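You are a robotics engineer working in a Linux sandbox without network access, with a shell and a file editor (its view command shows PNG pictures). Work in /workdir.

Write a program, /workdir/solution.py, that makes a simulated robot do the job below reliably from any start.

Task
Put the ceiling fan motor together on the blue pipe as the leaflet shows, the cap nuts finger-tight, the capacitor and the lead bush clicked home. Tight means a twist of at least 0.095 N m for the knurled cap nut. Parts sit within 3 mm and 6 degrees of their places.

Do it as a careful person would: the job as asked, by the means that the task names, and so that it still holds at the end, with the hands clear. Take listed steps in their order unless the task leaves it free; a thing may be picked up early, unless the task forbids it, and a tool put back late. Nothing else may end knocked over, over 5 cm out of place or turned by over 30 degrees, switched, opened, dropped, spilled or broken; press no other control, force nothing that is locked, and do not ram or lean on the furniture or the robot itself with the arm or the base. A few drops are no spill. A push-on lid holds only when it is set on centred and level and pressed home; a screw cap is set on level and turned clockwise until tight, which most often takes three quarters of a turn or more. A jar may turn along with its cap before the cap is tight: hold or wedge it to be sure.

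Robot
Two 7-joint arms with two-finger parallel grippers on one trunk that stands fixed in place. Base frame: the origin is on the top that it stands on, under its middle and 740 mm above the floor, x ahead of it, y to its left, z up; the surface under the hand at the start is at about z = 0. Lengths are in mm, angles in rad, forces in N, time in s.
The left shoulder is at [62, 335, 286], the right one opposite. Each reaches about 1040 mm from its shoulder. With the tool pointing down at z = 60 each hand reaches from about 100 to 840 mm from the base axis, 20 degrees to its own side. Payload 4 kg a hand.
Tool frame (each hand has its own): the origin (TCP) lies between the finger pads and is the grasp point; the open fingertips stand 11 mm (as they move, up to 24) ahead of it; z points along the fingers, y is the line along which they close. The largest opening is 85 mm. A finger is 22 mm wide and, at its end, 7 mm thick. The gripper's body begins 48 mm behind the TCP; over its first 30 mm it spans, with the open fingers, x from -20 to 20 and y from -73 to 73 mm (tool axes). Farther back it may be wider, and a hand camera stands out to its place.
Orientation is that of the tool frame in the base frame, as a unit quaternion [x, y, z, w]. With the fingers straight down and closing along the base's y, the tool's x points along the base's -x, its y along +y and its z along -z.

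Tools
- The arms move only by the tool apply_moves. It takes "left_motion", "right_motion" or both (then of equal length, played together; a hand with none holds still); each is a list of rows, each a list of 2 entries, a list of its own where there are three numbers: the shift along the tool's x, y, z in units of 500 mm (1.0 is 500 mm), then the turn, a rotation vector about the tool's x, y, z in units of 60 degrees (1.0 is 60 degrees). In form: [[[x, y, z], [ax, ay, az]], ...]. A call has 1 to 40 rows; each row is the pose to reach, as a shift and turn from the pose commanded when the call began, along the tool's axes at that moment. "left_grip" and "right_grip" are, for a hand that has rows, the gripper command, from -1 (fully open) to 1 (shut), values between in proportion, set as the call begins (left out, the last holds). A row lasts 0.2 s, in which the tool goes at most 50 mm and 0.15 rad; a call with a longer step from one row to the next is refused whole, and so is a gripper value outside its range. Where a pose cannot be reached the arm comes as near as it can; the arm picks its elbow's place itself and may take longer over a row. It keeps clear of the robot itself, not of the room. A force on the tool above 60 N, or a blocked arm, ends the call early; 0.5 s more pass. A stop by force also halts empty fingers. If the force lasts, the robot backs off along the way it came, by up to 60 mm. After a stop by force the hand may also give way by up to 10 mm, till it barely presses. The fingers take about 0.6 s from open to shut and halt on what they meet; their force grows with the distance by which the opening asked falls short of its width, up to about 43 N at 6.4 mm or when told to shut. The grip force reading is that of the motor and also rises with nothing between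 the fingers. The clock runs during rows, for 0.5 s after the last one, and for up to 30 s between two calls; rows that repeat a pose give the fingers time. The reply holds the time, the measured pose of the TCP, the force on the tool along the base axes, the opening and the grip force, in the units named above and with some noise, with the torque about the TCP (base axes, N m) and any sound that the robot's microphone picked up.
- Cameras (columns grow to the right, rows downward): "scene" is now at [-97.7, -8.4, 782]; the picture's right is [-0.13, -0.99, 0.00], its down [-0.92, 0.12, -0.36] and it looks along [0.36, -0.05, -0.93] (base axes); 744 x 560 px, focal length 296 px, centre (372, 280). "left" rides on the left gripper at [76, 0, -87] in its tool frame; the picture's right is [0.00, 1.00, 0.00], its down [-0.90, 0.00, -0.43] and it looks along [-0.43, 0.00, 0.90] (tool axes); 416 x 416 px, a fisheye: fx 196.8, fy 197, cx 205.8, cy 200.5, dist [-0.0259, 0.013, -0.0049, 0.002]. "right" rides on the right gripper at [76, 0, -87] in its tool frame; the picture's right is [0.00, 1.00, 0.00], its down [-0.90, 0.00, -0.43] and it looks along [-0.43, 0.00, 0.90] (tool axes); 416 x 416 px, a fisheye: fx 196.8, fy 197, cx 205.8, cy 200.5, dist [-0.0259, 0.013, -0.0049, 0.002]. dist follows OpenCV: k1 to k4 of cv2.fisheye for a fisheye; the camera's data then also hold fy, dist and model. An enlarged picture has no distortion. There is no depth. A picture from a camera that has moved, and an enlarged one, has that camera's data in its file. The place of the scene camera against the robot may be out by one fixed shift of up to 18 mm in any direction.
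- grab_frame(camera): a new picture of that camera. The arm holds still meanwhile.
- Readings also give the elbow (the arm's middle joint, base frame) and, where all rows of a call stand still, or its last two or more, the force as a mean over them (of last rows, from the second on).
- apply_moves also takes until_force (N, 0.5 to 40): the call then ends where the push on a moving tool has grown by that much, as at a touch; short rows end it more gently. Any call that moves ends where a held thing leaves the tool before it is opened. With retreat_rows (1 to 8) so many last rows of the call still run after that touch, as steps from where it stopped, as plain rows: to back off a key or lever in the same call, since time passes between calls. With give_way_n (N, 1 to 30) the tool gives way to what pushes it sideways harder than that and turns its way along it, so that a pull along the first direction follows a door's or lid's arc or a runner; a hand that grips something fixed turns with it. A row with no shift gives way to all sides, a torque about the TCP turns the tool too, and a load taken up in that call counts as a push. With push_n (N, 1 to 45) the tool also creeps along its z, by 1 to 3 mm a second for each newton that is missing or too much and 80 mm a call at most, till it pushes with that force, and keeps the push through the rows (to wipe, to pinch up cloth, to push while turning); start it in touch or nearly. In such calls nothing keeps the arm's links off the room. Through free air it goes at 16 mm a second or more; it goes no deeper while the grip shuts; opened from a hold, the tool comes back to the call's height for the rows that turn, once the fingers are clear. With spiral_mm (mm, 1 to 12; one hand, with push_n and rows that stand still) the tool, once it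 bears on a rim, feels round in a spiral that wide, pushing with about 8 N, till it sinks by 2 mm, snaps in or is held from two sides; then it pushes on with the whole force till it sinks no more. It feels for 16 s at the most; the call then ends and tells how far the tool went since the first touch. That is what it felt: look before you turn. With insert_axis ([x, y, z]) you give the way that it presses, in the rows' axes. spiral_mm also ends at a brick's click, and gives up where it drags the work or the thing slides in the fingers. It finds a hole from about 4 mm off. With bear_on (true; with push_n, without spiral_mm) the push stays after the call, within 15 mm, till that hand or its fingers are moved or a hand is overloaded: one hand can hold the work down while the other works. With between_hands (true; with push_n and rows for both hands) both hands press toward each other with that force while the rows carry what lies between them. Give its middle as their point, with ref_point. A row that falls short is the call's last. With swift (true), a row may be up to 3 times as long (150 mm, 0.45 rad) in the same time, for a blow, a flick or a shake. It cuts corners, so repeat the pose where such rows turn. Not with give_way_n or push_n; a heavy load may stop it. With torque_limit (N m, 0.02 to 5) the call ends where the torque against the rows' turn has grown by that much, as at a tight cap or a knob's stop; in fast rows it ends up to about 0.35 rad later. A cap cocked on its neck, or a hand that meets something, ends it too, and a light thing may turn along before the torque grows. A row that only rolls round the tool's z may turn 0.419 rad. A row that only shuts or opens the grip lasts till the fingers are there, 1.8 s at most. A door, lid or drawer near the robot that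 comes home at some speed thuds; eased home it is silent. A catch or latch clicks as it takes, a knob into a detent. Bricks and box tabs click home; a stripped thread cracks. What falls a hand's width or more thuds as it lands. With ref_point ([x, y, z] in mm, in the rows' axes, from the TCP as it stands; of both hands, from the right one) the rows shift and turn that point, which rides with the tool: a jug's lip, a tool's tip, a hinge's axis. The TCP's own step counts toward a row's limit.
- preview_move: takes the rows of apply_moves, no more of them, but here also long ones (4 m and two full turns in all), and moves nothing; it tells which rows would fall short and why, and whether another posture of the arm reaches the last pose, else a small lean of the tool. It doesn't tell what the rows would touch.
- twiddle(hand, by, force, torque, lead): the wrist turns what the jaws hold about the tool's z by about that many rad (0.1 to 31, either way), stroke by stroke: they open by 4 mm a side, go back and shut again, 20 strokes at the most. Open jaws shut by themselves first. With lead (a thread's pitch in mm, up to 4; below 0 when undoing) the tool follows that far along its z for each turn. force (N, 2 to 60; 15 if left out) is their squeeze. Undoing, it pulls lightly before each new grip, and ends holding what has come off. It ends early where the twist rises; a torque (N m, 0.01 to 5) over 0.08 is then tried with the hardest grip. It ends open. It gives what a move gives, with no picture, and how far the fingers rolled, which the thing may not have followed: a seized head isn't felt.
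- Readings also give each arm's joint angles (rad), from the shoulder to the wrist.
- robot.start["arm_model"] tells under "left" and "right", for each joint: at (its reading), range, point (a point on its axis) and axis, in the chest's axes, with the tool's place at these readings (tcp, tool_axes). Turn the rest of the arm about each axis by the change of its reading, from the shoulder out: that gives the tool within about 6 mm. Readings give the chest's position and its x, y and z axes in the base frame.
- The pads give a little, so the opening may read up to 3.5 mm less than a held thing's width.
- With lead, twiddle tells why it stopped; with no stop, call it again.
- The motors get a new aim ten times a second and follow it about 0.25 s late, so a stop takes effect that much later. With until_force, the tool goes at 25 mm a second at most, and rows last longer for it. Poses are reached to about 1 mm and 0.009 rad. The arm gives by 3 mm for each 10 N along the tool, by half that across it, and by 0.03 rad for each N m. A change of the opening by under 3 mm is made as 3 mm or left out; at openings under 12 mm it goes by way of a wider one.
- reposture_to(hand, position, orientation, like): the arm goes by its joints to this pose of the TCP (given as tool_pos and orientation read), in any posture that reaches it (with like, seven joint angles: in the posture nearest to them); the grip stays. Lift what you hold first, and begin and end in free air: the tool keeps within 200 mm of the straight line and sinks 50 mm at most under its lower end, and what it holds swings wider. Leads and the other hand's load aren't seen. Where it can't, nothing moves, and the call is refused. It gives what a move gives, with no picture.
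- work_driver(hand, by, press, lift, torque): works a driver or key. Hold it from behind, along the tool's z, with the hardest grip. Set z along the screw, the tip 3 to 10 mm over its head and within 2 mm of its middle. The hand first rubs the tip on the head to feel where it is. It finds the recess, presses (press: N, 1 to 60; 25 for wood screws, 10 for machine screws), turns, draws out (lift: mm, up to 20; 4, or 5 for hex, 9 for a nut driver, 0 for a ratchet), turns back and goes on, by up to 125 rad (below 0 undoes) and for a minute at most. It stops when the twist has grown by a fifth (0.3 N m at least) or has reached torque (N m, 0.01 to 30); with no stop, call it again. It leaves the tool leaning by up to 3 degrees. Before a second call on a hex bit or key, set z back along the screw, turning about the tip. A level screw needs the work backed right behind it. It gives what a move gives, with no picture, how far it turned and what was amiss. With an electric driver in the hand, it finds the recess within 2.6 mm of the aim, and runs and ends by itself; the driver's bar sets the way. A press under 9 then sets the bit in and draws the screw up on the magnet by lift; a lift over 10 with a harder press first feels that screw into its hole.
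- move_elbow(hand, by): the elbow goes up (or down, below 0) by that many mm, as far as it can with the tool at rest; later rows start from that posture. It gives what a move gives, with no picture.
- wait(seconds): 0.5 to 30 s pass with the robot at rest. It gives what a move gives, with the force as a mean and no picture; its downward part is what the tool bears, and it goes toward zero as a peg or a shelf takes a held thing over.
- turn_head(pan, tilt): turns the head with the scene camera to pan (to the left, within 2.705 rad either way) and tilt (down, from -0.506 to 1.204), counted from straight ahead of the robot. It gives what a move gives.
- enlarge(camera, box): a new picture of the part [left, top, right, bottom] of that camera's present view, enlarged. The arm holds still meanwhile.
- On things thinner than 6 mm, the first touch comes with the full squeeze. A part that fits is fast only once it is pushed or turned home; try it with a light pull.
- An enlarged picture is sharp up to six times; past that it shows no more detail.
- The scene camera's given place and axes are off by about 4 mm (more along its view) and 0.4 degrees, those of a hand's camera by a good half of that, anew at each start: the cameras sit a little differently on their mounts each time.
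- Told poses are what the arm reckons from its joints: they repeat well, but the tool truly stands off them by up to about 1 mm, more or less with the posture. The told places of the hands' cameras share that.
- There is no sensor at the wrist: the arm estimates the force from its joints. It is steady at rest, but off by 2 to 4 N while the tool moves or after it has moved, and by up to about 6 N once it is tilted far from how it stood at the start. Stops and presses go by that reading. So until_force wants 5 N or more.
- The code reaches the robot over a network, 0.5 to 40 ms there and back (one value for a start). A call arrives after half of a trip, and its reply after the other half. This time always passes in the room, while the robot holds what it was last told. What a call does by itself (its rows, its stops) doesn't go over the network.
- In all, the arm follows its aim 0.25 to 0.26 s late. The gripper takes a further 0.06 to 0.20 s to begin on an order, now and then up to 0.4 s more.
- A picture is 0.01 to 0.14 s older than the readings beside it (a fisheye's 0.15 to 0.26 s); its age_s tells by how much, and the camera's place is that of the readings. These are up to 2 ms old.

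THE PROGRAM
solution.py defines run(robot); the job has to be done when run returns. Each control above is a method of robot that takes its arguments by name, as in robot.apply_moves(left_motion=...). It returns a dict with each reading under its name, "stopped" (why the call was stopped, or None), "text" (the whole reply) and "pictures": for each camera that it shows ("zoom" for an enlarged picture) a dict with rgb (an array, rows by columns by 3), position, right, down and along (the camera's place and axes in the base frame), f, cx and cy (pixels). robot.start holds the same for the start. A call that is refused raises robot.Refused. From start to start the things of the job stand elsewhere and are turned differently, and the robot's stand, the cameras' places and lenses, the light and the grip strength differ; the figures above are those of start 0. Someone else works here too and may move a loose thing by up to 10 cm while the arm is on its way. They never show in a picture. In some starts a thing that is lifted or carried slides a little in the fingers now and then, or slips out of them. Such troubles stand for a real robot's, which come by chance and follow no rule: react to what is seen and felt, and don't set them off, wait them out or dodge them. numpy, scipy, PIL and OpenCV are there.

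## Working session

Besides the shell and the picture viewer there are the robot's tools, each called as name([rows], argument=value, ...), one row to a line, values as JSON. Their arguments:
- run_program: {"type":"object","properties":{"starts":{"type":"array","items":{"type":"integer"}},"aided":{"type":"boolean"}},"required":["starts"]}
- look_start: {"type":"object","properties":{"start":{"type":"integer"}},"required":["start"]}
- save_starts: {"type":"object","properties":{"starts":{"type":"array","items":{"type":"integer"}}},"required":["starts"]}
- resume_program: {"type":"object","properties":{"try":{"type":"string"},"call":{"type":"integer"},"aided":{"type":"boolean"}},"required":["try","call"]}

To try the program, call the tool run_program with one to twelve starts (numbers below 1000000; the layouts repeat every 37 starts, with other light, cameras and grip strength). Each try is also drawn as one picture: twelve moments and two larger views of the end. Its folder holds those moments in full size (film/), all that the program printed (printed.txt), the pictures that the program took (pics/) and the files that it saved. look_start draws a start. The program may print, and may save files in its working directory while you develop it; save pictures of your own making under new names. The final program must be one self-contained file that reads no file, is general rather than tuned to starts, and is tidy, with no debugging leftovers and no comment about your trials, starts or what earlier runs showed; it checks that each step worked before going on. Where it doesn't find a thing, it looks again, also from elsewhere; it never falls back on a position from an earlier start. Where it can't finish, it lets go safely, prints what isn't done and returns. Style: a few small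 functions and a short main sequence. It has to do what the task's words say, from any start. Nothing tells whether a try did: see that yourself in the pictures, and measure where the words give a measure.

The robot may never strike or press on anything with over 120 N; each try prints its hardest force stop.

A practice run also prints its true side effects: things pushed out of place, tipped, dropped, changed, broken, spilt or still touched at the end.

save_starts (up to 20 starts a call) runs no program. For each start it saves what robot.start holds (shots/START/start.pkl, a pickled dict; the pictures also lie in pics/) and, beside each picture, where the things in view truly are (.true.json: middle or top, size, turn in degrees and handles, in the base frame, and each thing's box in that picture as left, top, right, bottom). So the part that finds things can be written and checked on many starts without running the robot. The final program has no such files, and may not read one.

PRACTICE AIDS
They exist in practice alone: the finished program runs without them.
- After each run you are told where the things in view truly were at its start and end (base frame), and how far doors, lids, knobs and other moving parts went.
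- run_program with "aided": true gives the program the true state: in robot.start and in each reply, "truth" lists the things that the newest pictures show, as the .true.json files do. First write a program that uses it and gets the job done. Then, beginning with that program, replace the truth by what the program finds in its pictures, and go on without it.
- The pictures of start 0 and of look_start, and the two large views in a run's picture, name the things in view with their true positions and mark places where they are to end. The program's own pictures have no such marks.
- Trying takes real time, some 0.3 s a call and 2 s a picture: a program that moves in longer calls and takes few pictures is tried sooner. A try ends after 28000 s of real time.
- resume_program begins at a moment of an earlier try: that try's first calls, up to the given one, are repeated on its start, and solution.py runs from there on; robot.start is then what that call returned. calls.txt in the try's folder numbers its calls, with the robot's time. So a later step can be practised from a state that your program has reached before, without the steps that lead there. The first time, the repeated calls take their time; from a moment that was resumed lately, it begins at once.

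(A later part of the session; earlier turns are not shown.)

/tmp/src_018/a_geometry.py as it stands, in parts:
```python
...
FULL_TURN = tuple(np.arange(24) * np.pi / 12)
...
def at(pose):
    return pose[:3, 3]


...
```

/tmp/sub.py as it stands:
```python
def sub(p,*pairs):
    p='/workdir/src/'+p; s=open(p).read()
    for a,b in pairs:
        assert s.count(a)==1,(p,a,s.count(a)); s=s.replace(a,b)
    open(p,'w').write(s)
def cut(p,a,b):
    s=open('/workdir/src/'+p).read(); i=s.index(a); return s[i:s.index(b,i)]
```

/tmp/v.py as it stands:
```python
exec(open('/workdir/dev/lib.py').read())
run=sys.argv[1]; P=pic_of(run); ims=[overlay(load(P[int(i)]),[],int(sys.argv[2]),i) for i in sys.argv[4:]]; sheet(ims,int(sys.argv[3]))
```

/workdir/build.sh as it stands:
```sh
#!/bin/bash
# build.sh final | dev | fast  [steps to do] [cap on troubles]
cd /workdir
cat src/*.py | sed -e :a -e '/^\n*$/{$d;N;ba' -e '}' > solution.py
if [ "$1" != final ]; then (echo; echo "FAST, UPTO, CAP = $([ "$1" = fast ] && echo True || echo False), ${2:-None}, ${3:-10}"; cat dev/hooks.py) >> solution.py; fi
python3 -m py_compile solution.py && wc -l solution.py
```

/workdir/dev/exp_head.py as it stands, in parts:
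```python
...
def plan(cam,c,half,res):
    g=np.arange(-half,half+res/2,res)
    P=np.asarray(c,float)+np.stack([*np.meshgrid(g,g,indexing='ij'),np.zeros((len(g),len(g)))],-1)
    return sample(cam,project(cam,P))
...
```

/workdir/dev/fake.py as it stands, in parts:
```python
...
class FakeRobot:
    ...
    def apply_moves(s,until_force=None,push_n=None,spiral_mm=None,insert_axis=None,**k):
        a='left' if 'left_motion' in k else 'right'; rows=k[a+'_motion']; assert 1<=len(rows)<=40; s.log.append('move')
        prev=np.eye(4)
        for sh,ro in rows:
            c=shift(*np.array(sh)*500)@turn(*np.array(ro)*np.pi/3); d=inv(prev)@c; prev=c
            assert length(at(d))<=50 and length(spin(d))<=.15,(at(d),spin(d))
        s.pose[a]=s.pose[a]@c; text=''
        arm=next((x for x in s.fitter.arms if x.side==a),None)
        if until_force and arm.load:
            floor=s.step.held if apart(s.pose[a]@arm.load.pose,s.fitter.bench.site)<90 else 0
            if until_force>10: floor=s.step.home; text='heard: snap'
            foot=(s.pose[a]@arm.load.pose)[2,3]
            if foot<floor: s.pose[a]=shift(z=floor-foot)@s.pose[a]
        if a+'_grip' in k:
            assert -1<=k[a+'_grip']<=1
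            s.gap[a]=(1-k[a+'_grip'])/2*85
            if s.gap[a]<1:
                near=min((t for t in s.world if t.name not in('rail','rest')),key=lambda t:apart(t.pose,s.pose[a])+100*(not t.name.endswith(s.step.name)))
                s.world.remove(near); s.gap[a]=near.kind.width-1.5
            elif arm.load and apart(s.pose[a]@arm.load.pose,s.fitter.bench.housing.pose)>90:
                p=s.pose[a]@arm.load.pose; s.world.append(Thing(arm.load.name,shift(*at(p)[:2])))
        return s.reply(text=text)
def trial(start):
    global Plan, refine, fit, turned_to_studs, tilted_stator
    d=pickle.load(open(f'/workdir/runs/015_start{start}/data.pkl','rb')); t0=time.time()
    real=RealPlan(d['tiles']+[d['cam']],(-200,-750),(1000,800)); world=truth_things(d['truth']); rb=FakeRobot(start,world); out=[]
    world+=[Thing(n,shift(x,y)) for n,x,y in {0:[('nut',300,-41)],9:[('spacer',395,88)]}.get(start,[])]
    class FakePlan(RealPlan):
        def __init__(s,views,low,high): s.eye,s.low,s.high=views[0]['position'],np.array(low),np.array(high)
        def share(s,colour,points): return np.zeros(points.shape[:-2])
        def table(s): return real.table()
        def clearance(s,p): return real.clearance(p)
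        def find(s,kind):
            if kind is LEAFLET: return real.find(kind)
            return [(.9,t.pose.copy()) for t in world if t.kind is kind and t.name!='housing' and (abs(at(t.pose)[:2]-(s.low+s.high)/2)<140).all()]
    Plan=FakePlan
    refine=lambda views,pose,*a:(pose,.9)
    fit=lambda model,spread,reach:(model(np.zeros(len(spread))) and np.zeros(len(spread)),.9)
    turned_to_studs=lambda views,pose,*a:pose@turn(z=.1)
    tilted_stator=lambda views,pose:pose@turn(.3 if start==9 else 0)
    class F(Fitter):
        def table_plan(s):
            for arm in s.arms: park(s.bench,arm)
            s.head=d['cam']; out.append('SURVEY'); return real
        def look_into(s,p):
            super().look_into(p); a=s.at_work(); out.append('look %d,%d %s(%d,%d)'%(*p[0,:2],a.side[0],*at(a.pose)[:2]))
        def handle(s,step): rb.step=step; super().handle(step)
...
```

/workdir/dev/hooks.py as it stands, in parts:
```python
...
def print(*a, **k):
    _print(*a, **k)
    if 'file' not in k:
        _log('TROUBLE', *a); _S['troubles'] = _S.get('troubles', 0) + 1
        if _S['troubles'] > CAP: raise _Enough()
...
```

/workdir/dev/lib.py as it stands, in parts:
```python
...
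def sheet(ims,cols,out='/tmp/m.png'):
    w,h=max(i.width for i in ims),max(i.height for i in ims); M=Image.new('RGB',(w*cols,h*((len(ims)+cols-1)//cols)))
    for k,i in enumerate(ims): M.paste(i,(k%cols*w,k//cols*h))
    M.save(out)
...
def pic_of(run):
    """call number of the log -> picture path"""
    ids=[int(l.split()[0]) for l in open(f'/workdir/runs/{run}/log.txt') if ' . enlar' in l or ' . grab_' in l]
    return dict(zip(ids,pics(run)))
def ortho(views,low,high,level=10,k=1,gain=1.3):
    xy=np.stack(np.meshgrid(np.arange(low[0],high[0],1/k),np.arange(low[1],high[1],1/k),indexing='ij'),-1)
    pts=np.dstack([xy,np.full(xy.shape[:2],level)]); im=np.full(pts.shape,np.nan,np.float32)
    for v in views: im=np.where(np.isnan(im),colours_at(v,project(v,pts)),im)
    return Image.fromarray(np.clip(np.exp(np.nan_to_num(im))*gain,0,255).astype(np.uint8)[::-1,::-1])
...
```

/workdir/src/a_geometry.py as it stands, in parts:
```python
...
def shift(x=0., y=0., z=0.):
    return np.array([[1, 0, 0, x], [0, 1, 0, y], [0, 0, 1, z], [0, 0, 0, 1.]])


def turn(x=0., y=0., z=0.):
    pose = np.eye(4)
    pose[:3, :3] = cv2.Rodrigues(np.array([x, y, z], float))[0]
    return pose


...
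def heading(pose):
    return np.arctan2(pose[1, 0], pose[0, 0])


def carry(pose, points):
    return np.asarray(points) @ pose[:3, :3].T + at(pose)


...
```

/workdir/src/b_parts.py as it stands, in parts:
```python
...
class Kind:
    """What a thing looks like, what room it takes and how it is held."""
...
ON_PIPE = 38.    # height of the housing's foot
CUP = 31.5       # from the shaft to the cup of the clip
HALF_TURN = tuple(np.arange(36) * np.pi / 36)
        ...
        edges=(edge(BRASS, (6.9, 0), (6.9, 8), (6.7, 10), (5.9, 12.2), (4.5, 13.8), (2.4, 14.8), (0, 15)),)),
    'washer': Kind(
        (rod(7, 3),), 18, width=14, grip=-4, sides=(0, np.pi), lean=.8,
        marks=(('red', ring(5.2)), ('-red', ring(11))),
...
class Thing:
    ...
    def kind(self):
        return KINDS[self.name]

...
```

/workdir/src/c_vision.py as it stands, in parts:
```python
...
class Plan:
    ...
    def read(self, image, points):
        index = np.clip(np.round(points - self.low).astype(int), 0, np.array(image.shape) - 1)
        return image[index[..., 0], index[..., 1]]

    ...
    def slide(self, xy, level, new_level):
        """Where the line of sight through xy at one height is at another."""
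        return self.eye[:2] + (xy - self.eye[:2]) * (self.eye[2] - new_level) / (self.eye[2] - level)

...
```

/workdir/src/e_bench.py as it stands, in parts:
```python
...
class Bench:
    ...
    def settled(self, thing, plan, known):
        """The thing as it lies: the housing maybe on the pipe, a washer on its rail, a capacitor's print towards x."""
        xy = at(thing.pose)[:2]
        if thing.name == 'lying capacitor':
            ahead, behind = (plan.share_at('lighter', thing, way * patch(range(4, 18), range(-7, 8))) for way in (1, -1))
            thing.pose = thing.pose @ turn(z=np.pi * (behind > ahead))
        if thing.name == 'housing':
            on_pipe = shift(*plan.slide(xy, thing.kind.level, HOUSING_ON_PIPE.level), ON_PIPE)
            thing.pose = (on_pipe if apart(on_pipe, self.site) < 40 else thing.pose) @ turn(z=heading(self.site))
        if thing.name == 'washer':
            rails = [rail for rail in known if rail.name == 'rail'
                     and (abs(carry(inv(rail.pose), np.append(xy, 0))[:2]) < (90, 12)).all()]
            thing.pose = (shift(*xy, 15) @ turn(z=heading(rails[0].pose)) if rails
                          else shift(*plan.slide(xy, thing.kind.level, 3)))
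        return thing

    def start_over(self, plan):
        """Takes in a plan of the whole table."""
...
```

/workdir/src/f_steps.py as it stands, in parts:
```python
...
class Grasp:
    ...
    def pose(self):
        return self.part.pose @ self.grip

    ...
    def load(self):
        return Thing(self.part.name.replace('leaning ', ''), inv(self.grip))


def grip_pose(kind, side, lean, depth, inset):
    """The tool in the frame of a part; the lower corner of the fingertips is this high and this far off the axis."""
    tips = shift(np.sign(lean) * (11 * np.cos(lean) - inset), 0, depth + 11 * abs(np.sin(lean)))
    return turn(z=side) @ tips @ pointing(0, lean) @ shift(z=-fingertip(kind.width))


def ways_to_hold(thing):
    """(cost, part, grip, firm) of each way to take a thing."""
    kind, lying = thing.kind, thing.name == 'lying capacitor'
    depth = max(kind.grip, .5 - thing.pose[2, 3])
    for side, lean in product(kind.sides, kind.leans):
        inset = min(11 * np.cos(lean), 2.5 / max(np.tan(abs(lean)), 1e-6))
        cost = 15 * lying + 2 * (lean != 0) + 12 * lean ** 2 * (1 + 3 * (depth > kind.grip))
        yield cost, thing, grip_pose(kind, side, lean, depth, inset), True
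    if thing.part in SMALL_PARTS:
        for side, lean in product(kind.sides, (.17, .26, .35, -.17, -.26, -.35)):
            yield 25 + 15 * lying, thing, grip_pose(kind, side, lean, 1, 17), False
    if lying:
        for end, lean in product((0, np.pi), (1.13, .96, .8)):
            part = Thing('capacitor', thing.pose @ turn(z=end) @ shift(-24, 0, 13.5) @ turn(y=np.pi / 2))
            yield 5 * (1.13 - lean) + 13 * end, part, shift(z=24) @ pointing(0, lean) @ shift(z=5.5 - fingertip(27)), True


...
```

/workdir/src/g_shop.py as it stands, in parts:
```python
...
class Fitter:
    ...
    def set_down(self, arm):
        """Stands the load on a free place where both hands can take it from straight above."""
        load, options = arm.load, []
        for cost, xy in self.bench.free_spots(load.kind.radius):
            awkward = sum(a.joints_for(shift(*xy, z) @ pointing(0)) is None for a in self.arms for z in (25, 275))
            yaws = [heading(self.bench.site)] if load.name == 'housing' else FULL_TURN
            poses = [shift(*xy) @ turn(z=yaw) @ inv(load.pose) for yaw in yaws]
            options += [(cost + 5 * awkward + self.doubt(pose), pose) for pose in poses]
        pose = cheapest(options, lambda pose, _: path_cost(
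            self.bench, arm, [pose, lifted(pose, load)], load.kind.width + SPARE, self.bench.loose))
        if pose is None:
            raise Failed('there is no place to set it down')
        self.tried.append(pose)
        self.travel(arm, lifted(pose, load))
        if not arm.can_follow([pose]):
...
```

```bash
cd /workdir; grep -E 'set_down|sight .* nut|put .*nut' runs/018_start1/log.txt | cut -c1-160; python3 /tmp/v.py 016_start16 400 2 195 257; sed -i 's/        def look_into(s,p):/        def look_into(s,p,arms=()):/; s/super().look_into(p); a=s.at_work(); out.append(/super().look_into(p,arms); a=s.at_work(); arms or out.append(/' dev/fake.py; sed -i 's/        def share(s,colour,points): return np.zeros(points.shape\[:-2\])/        def share(s,colour,points): return np.zeros(points.shape[:-2])+(colour=="seen")*(abs(points-(s.low+s.high)\/2).max()<170)\n        def slide(s,xy,a,b): return xy/; s/global Plan, refine/global Plan, shows_dark_end, refine/; s/    refine=lambda views/    shows_dark_end=lambda *a:True\n    refine=lambda views/' dev/fake.py; sed -i 's/for _n in .handle., .look_into./for _n in "search", "handle", "look_into"/' dev/hooks.py; time OMP_NUM_THREADS=1 python3 dev/fake.py 0 9 13 16 | cut -c1-260
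```

```text
 398    733 sight right nut [224.6 31.5 0.0 | tilt 0.0 yaw 0.0] tool [224.6 31.5 27.7 | tilt 0.0 yaw 60.0]
 408    747 put right nut [ -0.3   1.    0.  439.2]
 423    780 sight right nut [199.7 132.9 0.0 | tilt 0.0 yaw 0.0] tool [199.7 132.9 27.7 | tilt 0.0 yaw -30.0]
 433    793 put right nut [  1.    0.3   0.  332.3]
 448    823 sight right nut [242.8 432.3 0.0 | tilt 0.0 yaw 0.0] tool [244.1 427.7 30.0 | tilt 20.1 yaw -75.0]
 458    837 set_down right
 467    854 sight right nut [279.3 -22.8 0.0 | tilt 0.0 yaw 0.0] tool [279.3 -22.8 27.7 | tilt 0.0 yaw 15.0]
 477    868 put right nut [  0.9  -0.5   0.  332.4]
 492    897 sight right nut [351.2 -3.9 0.0 | tilt 0.0 yaw 0.0] tool [348.3 -6.8 29.2 | tilt 9.7 yaw 45.0]
 502    911 set_down right
 511    924 sight right nut [278.4 3.2 0.0 | tilt 0.0 yaw 0.0] tool [278.4 3.2 27.7 | tilt 0.0 yaw 75.0]
 521    936 put right nut [  0.9   0.5   0.  439.1]
 584   1070 set_down right
 603   1099 set_down right
 604   1101 set_down right
== 0 prepare 17s jumps 18 unseen 901  missing: nut, nut
  stock   3.9s look 404,23 l(447,23); look 374,-186 l(358,-158); look 124,-366 l(195,-324); look 134,353 l(171,375); look 194,-456 r(231,-477); look 204,443 r(204,360); look 424,-86 r(396,-101); look 104,-526 r(147,-525); look 104,503 r(205,328); look 104,-16 
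  black bearing   0.5s j6 m14 p5 l pick black bearing lean 0 swing -1.4 
  stator          0.8s j4 m15 p7 l pick stator lean 0 swing -1.1 
  spacer          1.4s j3 m15 p5 l pick spacer lean 20 swing -1.2 
  blue bearing    2.0s j3 m15 p5 l pick blue bearing lean 10 swing -1.2 
  cover           0.3s j2 m16 p6 l pick cover lean 0 swing -0.3 
  washer          0.2s j6 m15 p5 r pick washer lean 0 swing 1.3 
  washer          0.3s j2 m16 p5 r pick washer lean 0 swing 1.4 
  washer          0.2s j3 m15 p5 r pick washer lean 0 swing 1.4 
  washer          0.2s j3 m15 p5 r pick washer lean 0 swing 1.3 
  nut             1.0s j2 m16 p5 r pick nut lean 0 swing 1.2 
  nut             0.8s j2 m16 p5 r pick nut lean 0 swing 1.2 
  nut             1.1s j6 m15 p5 l pick nut lean 0 swing -1.2 
  nut             1.9s j9 m28 p7 r pick nut lean 30 swing 1.3; set down [259. 144.]; r pick nut lean 0 swing 1.2 
  clip            0.2s j3 m15 p5 r pick clip lean 0 swing 1.1 
  capacitor       2.1s j4 m116 p8 r pick lying capacitor lean 0 swing 0.4; set down [259. 119.]; r pick lying capacitor lean 0 swing 1.2; set down [259. 119.]; r pick lying capacitor lean 0 swing 1.2; set down [259. 119.]; r pick lyin 
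Traceback (most recent call last):
  File "/workdir/dev/fake.py", line 105, in trial
    with contextlib.redirect_stdout(buf): f.install(step)
                                          ~~~~~~~~~^^^^^^
  File "/workdir/src/g_shop.py", line 479, in install
    return self.handle(step)
           ~~~~~~~~~~~^^^^^^
  File "/workdir/dev/fake.py", line 93, in handle
    def handle(s,step): rb.step=step; super().handle(step)
                                      ~~~~~~~~~~~~~~^^^^^^
  File "/workdir/src/g_shop.py", line 468, in handle
    raise Failed(f'the {step.name} could not be put in its place')
Failed: the capacitor could not be put in its place

== 9 prepare 15s jumps 18 unseen 857  missing: black bearing, spacer
  stock   3.1s look 459,114 r(433,98); look 129,364 r(200,323); look 209,464 r(209,382); look 409,-55 r(383,-71); look 409,174 r(394,147); look 519,104 r(481,126); look 449,54 r(423,38); look 99,504 l(138,526); look 189,574 l(163,558); look 529,84 l(502,99); l
  black bearing   0.5s j3 m15 p5 l pick black bearing lean 0 swing -0.5 
  stator          0.6s j4 m15 p7 l pick stator lean 12 swing -0.9 
  spacer          0.8s j3 m15 p5 l pick spacer lean 0 swing -1.0 
  blue bearing    0.6s j2 m16 p5 l pick blue bearing lean 0 swing -1.1 
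  cover           0.2s j2 m16 p6 l pick cover lean 0 swing 0.1 
  washer          0.2s j6 m14 p5 r pick washer lean 0 swing 1.2 
  washer          0.3s j3 m15 p5 r pick washer lean 0 swing 1.2 
  washer          0.3s j3 m15 p5 r pick washer lean 10 swing 1.2 
  washer          0.2s j3 m15 p5 r pick washer lean 10 swing 1.2 
  nut             1.3s j2 m16 p5 r pick nut lean 0 swing 1.3 
  nut             1.1s j2 m16 p5 r pick nut lean 0 swing 1.2 
  nut             0.4s j3 m15 p5 r pick nut lean 0 swing 1.0 
  nut             1.4s j6 m27 p7 r pick nut lean 20 swing 1.3; set down [255.  54.]; r pick nut lean 0 swing 1.1 
  clip            0.2s j6 m15 p5 l pick clip lean 0 swing -1.2 
  capacitor       0.7s j9 m26 p7 r pick lying capacitor lean 25 swing 1.2; set down [255.  54.]; r pick capacitor lean 0 swing 1.1 
  bush            2.5s j6 m27 p7 r pick bush lean 10 swing 0.8; set down [255.  29.]; r pick bush lean 0 swing 1.1 
== 13 prepare 16s jumps 18 unseen 809 rest(FALSE 308,-106) missing: washer, nut
  stock   0.2s look 337,123 r(309,107); look 117,373 r(188,331)
  black bearing   0.9s j3 m14 p5 r pick black bearing lean 0 swing 1.1 
  stator          0.9s j7 m14 p7 l pick stator lean 0 swing -1.3 
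  spacer          0.8s j3 m15 p5 l pick spacer lean 0 swing -1.0 
  blue bearing    0.6s j3 m15 p5 l pick blue bearing lean 0 swing -1.3 
  cover           0.6s j3 m15 p6 l pick cover lean 10 swing -0.2 
  washer          0.5s j5 m16 p5 r pick washer lean 0 swing 1.4 
  washer          0.7s j4 m15 p5 r pick washer lean 10 swing 1.3 
  washer          0.4s j3 m15 p5 r pick washer lean 10 swing 1.4 
  washer          0.7s j3 m15 p5 r pick washer lean 30 swing 1.3 
  nut             2.2s j6 m15 p5 l pick nut lean 0 swing 0.4 
  nut             2.9s j14 m28 p7 r pick nut lean 20 swing 1.9; set down [392. -22.]; r pick nut lean 0 swing 0.7 
  nut             2.5s j9 m28 p7 l pick nut lean 43 swing 0.9; set down [392. -47.]; l pick nut lean 0 swing -0.8 
  nut             2.6s j8 m28 p7 r pick nut lean 20 swing 1.5; set down [392. -47.]; r pick nut lean 0 swing 0.7 
  clip            0.1s j3 m15 p5 r pick clip lean 10 swing 0.2 
  capacitor       0.8s j15 m40 p8 l pick lying capacitor lean 0 swing -1.3; set down [ 342. -272.]; r pick lying capacitor lean 25 swing 0.1; set down [167. 178.]; r pick capacitor lean 0 swing 1.4 
  bush            1.5s j10 m27 p7 l pick bush lean 20 swing -1.7; set down [ 317. -247.]; l pick bush lean 0 swing -1.2 
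== 16 prepare 13s jumps 18 unseen 475 rest(FALSE 338,-86) missing: 
  stock   1.8s look 606,-83 l(590,-56); look 616,-3 l(588,-19); look 796,-313 r(724,-272); look 536,-123 r(520,-96); look 886,-383 r(785,-208); look 386,-73 r(358,-89); look 356,136 r(340,109); look 626,-143 r(598,-159); look 136,-383 l(177,-312); look 626,106
  black bearing   1.3s j2 m16 p5 l pick black bearing lean 0 swing -1.1 
  stator          0.5s j4 m15 p7 l pick stator lean 0 swing -0.7 
  spacer          1.7s j6 m14 p5 r pick spacer lean 30 swing 1.0 
  blue bearing    0.5s j3 m15 p5 r pick blue bearing lean 0 swing 0.7 
  cover           0.3s j3 m15 p6 r pick cover lean 20 swing 0.3 
  washer          0.5s j4 m15 p5 r pick washer lean 20 swing 0.6 
  washer          0.5s j4 m15 p5 r pick washer lean 20 swing 0.6 
  washer          0.4s j3 m15 p5 r pick washer lean 30 swing 0.6 
  (no washer)
  nut             1.1s j3 m16 p5 r pick nut lean 0 swing 0.3 
  nut             1.9s j6 m16 p6 l pick nut lean 0 swing -0.4 
  nut             0.7s j2 m16 p5 l pick nut lean 0 swing -0.3 
  (no nut)
  clip            0.5s j5 m28 p7 l pick clip lean 43 swing -1.1; set down [421. 216.]; l pick clip lean 0 swing -0.3 
  capacitor       1.2s j15 m39 p8 l pick lying capacitor lean 0 swing -1.4; set down [421.  91.]; l pick lying capacitor lean 25 swing -0.4; set down [396.  41.]; l pick capacitor lean 0 swing -0.7 
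  bush            0.7s j2 m16 p5 l pick bush lean 0 swing -0.4 
real	1m5.018s
user	2m1.443s
sys	0m3.146s
```

View /tmp/m.png

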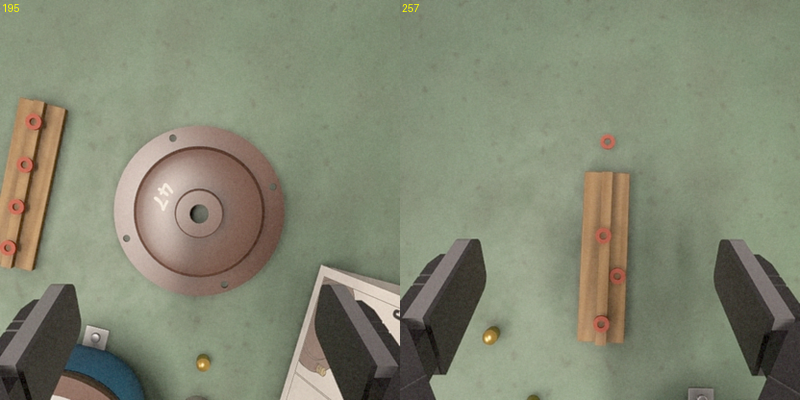

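```bash
cd /workdir; python3 - <<'EOF'
exec(open('/tmp/sub.py').read())
sub('g_shop.py',("            yaws = [heading(self.bench.site)] if load.name == 'housing' else FULL_TURN\n",
"""            x, y = xy - at(self.bench.site)[:2]
            yaws = {'housing': [heading(self.bench.site)],
                    'lying capacitor': np.arctan2(y, x) + np.linspace(-1, 1, 5)}.get(load.name, FULL_TURN)
"""))
EOF
OMP_NUM_THREADS=1 python3 dev/fake.py 0 1 | grep -E 'capac|==' | cut -c1-260; grep -h -o '{"name": "[^"]*\(rail\|rack\|ridge\|holder\|stand\)[^}]*}' shots/*/pics/*.true.json | head -3; grep -h washer runs/016_start16/log.txt | grep -o 'TRUTH.*' | sort | uniq -c | sort -rn | head; ./build.sh fast None 14
```

```text
== 0 prepare 17s jumps 18 unseen 901  missing: nut, nut
  capacitor       1.7s j17 m103 p8 r pick lying capacitor lean 0 swing 0.4; set down [259. 119.]; r pick lying capacitor lean 0 swing 1.2; set down [259. 119.]; r pick lying capacitor lean 0 swing 1.2; set down [259. 119.]; r pick lyin 
Failed: the capacitor could not be put in its place
== 1 prepare 17s jumps 18 unseen 828 rest(FALSE 404,-80) missing: 
  capacitor       2.0s j24 m102 p8 r pick lying capacitor lean 10 swing 0.5; set down [275. -40.]; l pick lying capacitor lean 0 swing -1.0; set down [275. -40.]; l pick lying capacitor lean 0 swing -1.0; set down [275. -40.]; l pick l 
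Failed: the capacitor could not be put in its place
      4 TRUTH fibre washer [867.0, 59.0, 2.0] foot 0.0 tilt 0 yaw 83.0
      2 TRUTH washer rest [764.0, 60.0, 8.0] foot 0.0 tilt 0 yaw 179.0
      2 TRUTH washer rest [763.0, 60.0, 8.0] foot 0.0 tilt 0 yaw 179.0
      2 TRUTH fibre washer [745.0, 47.0, 10.0] foot 8.0 tilt 0 yaw -158.0
      2 TRUTH fibre washer [741.0, 47.0, 10.0] foot 8.0 tilt 0 yaw -158.0
      1 TRUTH fibre washer [881.0, 56.0, 2.0] foot 0.0 tilt 0 yaw 68.0
      1 TRUTH fibre washer [873.0, 55.0, 2.0] foot 0.0 tilt 0 yaw 74.0
      1 TRUTH fibre washer [816.0, 64.0, 17.0] foot 15.0 tilt 0 yaw -179.0
      1 TRUTH fibre washer [782.0, 62.0, 17.0] foot 15.0 tilt 0 yaw 175.0
      1 TRUTH fibre washer [781.0, 62.0, 17.0] foot 15.0 tilt 0 yaw 175.0
1531 solution.py
```

```bash
cd /workdir; sed -i 's/s.world.append(Thing(arm.load.name,shift(\*at(p)\[:2\])))/s.world.append(Thing(arm.load.name,shift(*at(p)[:2])@turn(z=heading(p))))/' dev/fake.py; OMP_NUM_THREADS=1 python3 dev/fake.py 0 1 3 5 | grep -E 'capac|==' | cut -c1-260; python3 - <<'EOF'
exec(open('/workdir/dev/lib.py').read())
P=pic_of('016_start16'); ims=[]
for i,c in (257,(735,47)),(316,(735,47)),(351,(735,47)):
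    c=np.array(c,float); ims.append(ortho([load(P[i])],c-50,c+50,11,4,1))
sheet(ims,3)
EOF
```

```text
== 0 prepare 17s jumps 18 unseen 901  missing: nut, nut
  capacitor       0.9s j9 m40 p8 r pick lying capacitor lean 0 swing 0.4; set down [259. 119.]; r pick lying capacitor lean 25 swing 1.3; set down [259. 119.]; r pick capacitor lean 0 swing 1.2 
== 1 prepare 17s jumps 18 unseen 828 rest(FALSE 404,-80) missing: 
  capacitor       0.8s j16 m39 p8 r pick lying capacitor lean 10 swing 0.5; set down [275. -40.]; l pick lying capacitor lean 25 swing -1.1; set down [275. -65.]; l pick capacitor lean 0 swing -1.1 
== 3 prepare 17s jumps 18 unseen 863 rest(FALSE 414,-207) missing: 
  capacitor       0.7s j7 m27 p7 r pick lying capacitor lean 25 swing -0.5; set down [330. 273.]; r pick capacitor lean 0 swing 1.2 
== 5 prepare 17s jumps 18 unseen 884 rest(FALSE 359,-86) missing: 
  capacitor       0.5s j10 m27 p7 r pick lying capacitor lean 25 swing 1.5; set down [210.  96.]; r pick capacitor lean 0 swing 1.2 
```

View /tmp/m.png

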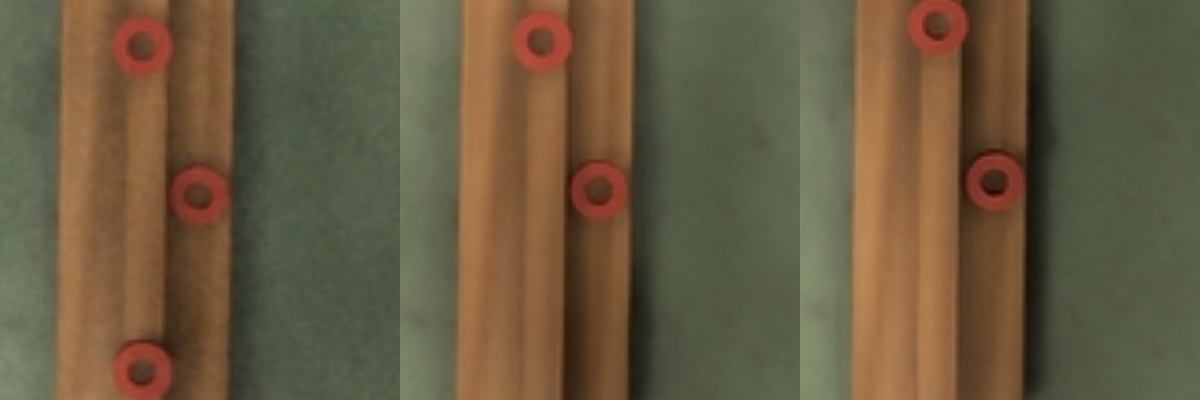

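```bash
cd /workdir; python3 - <<'EOF'
exec(open('/tmp/sub.py').read())
sub('b_parts.py',("width=14, grip=-4, sides","width=14, grip=.5, sides"),
("CUP = 31.5 ","RIDGE, LEDGE = 15., 8.    # heights of the washers' rail\nCUP = 31.5 "))
sub('e_bench.py',(cut('e_bench.py',"            rails = [rail for rail in known","        return thing\n\n    def start_over"),
'''            thing.pose = shift(*plan.slide(xy, thing.kind.level, 3))
            for rail in (other for other in known if other.name == 'rail'):
                x, y, _ = carry(inv(rail.pose), np.append(xy, 0))
                if abs(x) < 85 and abs(y) < 23:
                    z, yaw = (RIDGE, 0) if abs(y) < 7.5 else (LEDGE, np.sign(y) * np.pi / 2)
                    thing.pose = shift(*xy, z) @ turn(z=heading(rail.pose) + yaw)
'''))
sub('f_steps.py',("""    depth = max(kind.grip, .5 - thing.pose[2, 3])
    for side, lean in product(kind.sides, kind.leans):
        inset = min(11 * np.cos(lean), 2.5 / max(np.tan(abs(lean)), 1e-6))
        cost = 15 * lying + 2 * (lean != 0) + 12 * lean ** 2 * (1 + 3 * (depth > kind.grip))
        yield cost, thing, grip_pose(kind, side, lean, depth, inset), True
""","""    on_ridge, on_ledge = (thing.name == 'washer' and abs(thing.pose[2, 3] - z) < 2 for z in (RIDGE, LEDGE))
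    depth = -4 if on_ridge else kind.grip
    for side, lean in product(kind.sides, (0,) if on_ledge else kind.leans):
        inset = min(11 * np.cos(lean), 2.5 / max(np.tan(abs(lean)), 1e-6))
        cost = 15 * lying + 2 * (lean != 0) + 12 * lean ** 2 * (1 + 3 * (0 < depth < 1))
        yield cost, thing, shift(x=6 * on_ledge) @ grip_pose(kind, side, lean, depth, inset), True
"""))
sub('f_steps.py',("def ways_to_hold(thing):","def ways_to_hold(thing):"))
s=open('/workdir/src/b_parts.py').read()
print(s[s.index("    'washer': Kind("):][:300])
EOF
OMP_NUM_THREADS=1 python3 dev/fake.py 0 | cut -c1-160 | tail -12;  ./build.sh fast None 14
```

```text
    'washer': Kind(
        (rod(7, 3),), 18, width=14, grip=.5, sides=(0, np.pi), lean=.8,
        marks=(('red', ring(5.2)), ('-red', ring(11))),
        edges=(edge(RED, (7.1, 0), (7.1, 3)), edge(-RED, (-3.3, 0), (-3.3, 3)))),
}
HOUSING_ON_PIPE = replace(KINDS['housing'], level=ON_PIPE + KINDS['h
  cover           0.3s j2 m16 p6 l pick cover lean 0 swing -0.3 
  washer          0.2s j6 m15 p5 r pick washer lean 0 swing 1.3 
  washer          0.4s j2 m16 p5 r pick washer lean 0 swing 1.4 
  washer          0.3s j3 m15 p5 r pick washer lean 0 swing 1.4 
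  washer          0.2s j3 m15 p5 r pick washer lean 0 swing 1.3 
  nut             1.0s j2 m16 p5 r pick nut lean 0 swing 1.2 
  nut             0.8s j2 m16 p5 r pick nut lean 0 swing 1.2 
  nut             1.2s j6 m15 p5 l pick nut lean 0 swing -1.2 
  nut             2.2s j9 m28 p7 r pick nut lean 30 swing 1.3; set down [259. 144.]; r pick nut lean 0 swing 1.2 
  clip            0.2s j3 m15 p5 r pick clip lean 0 swing 1.1 
  capacitor       0.8s j9 m40 p8 r pick lying capacitor lean 0 swing 0.4; set down [259. 119.]; r pick lying capacitor lean 25 swing 1.3; set down [259. 119.]; 
  bush            1.1s j2 m16 p5 r pick bush lean 0 swing 0.3 
1535 solution.py
```

```bash
cd /workdir; python3 - <<'EOF'
exec(open('/tmp/sub.py').read())
sub('b_parts.py',("grip=.5, sides=(0, np.pi), lean=.8","grip=.5, lean=.8"))
sub('f_steps.py',("product(kind.sides, (0,) if on_ledge else kind.leans)","product((0, np.pi) if on_ridge or on_ledge else kind.sides, (0,) if on_ledge else kind.leans)"))
EOF
./build.sh fast None 14
```

```text
1535 solution.py
```

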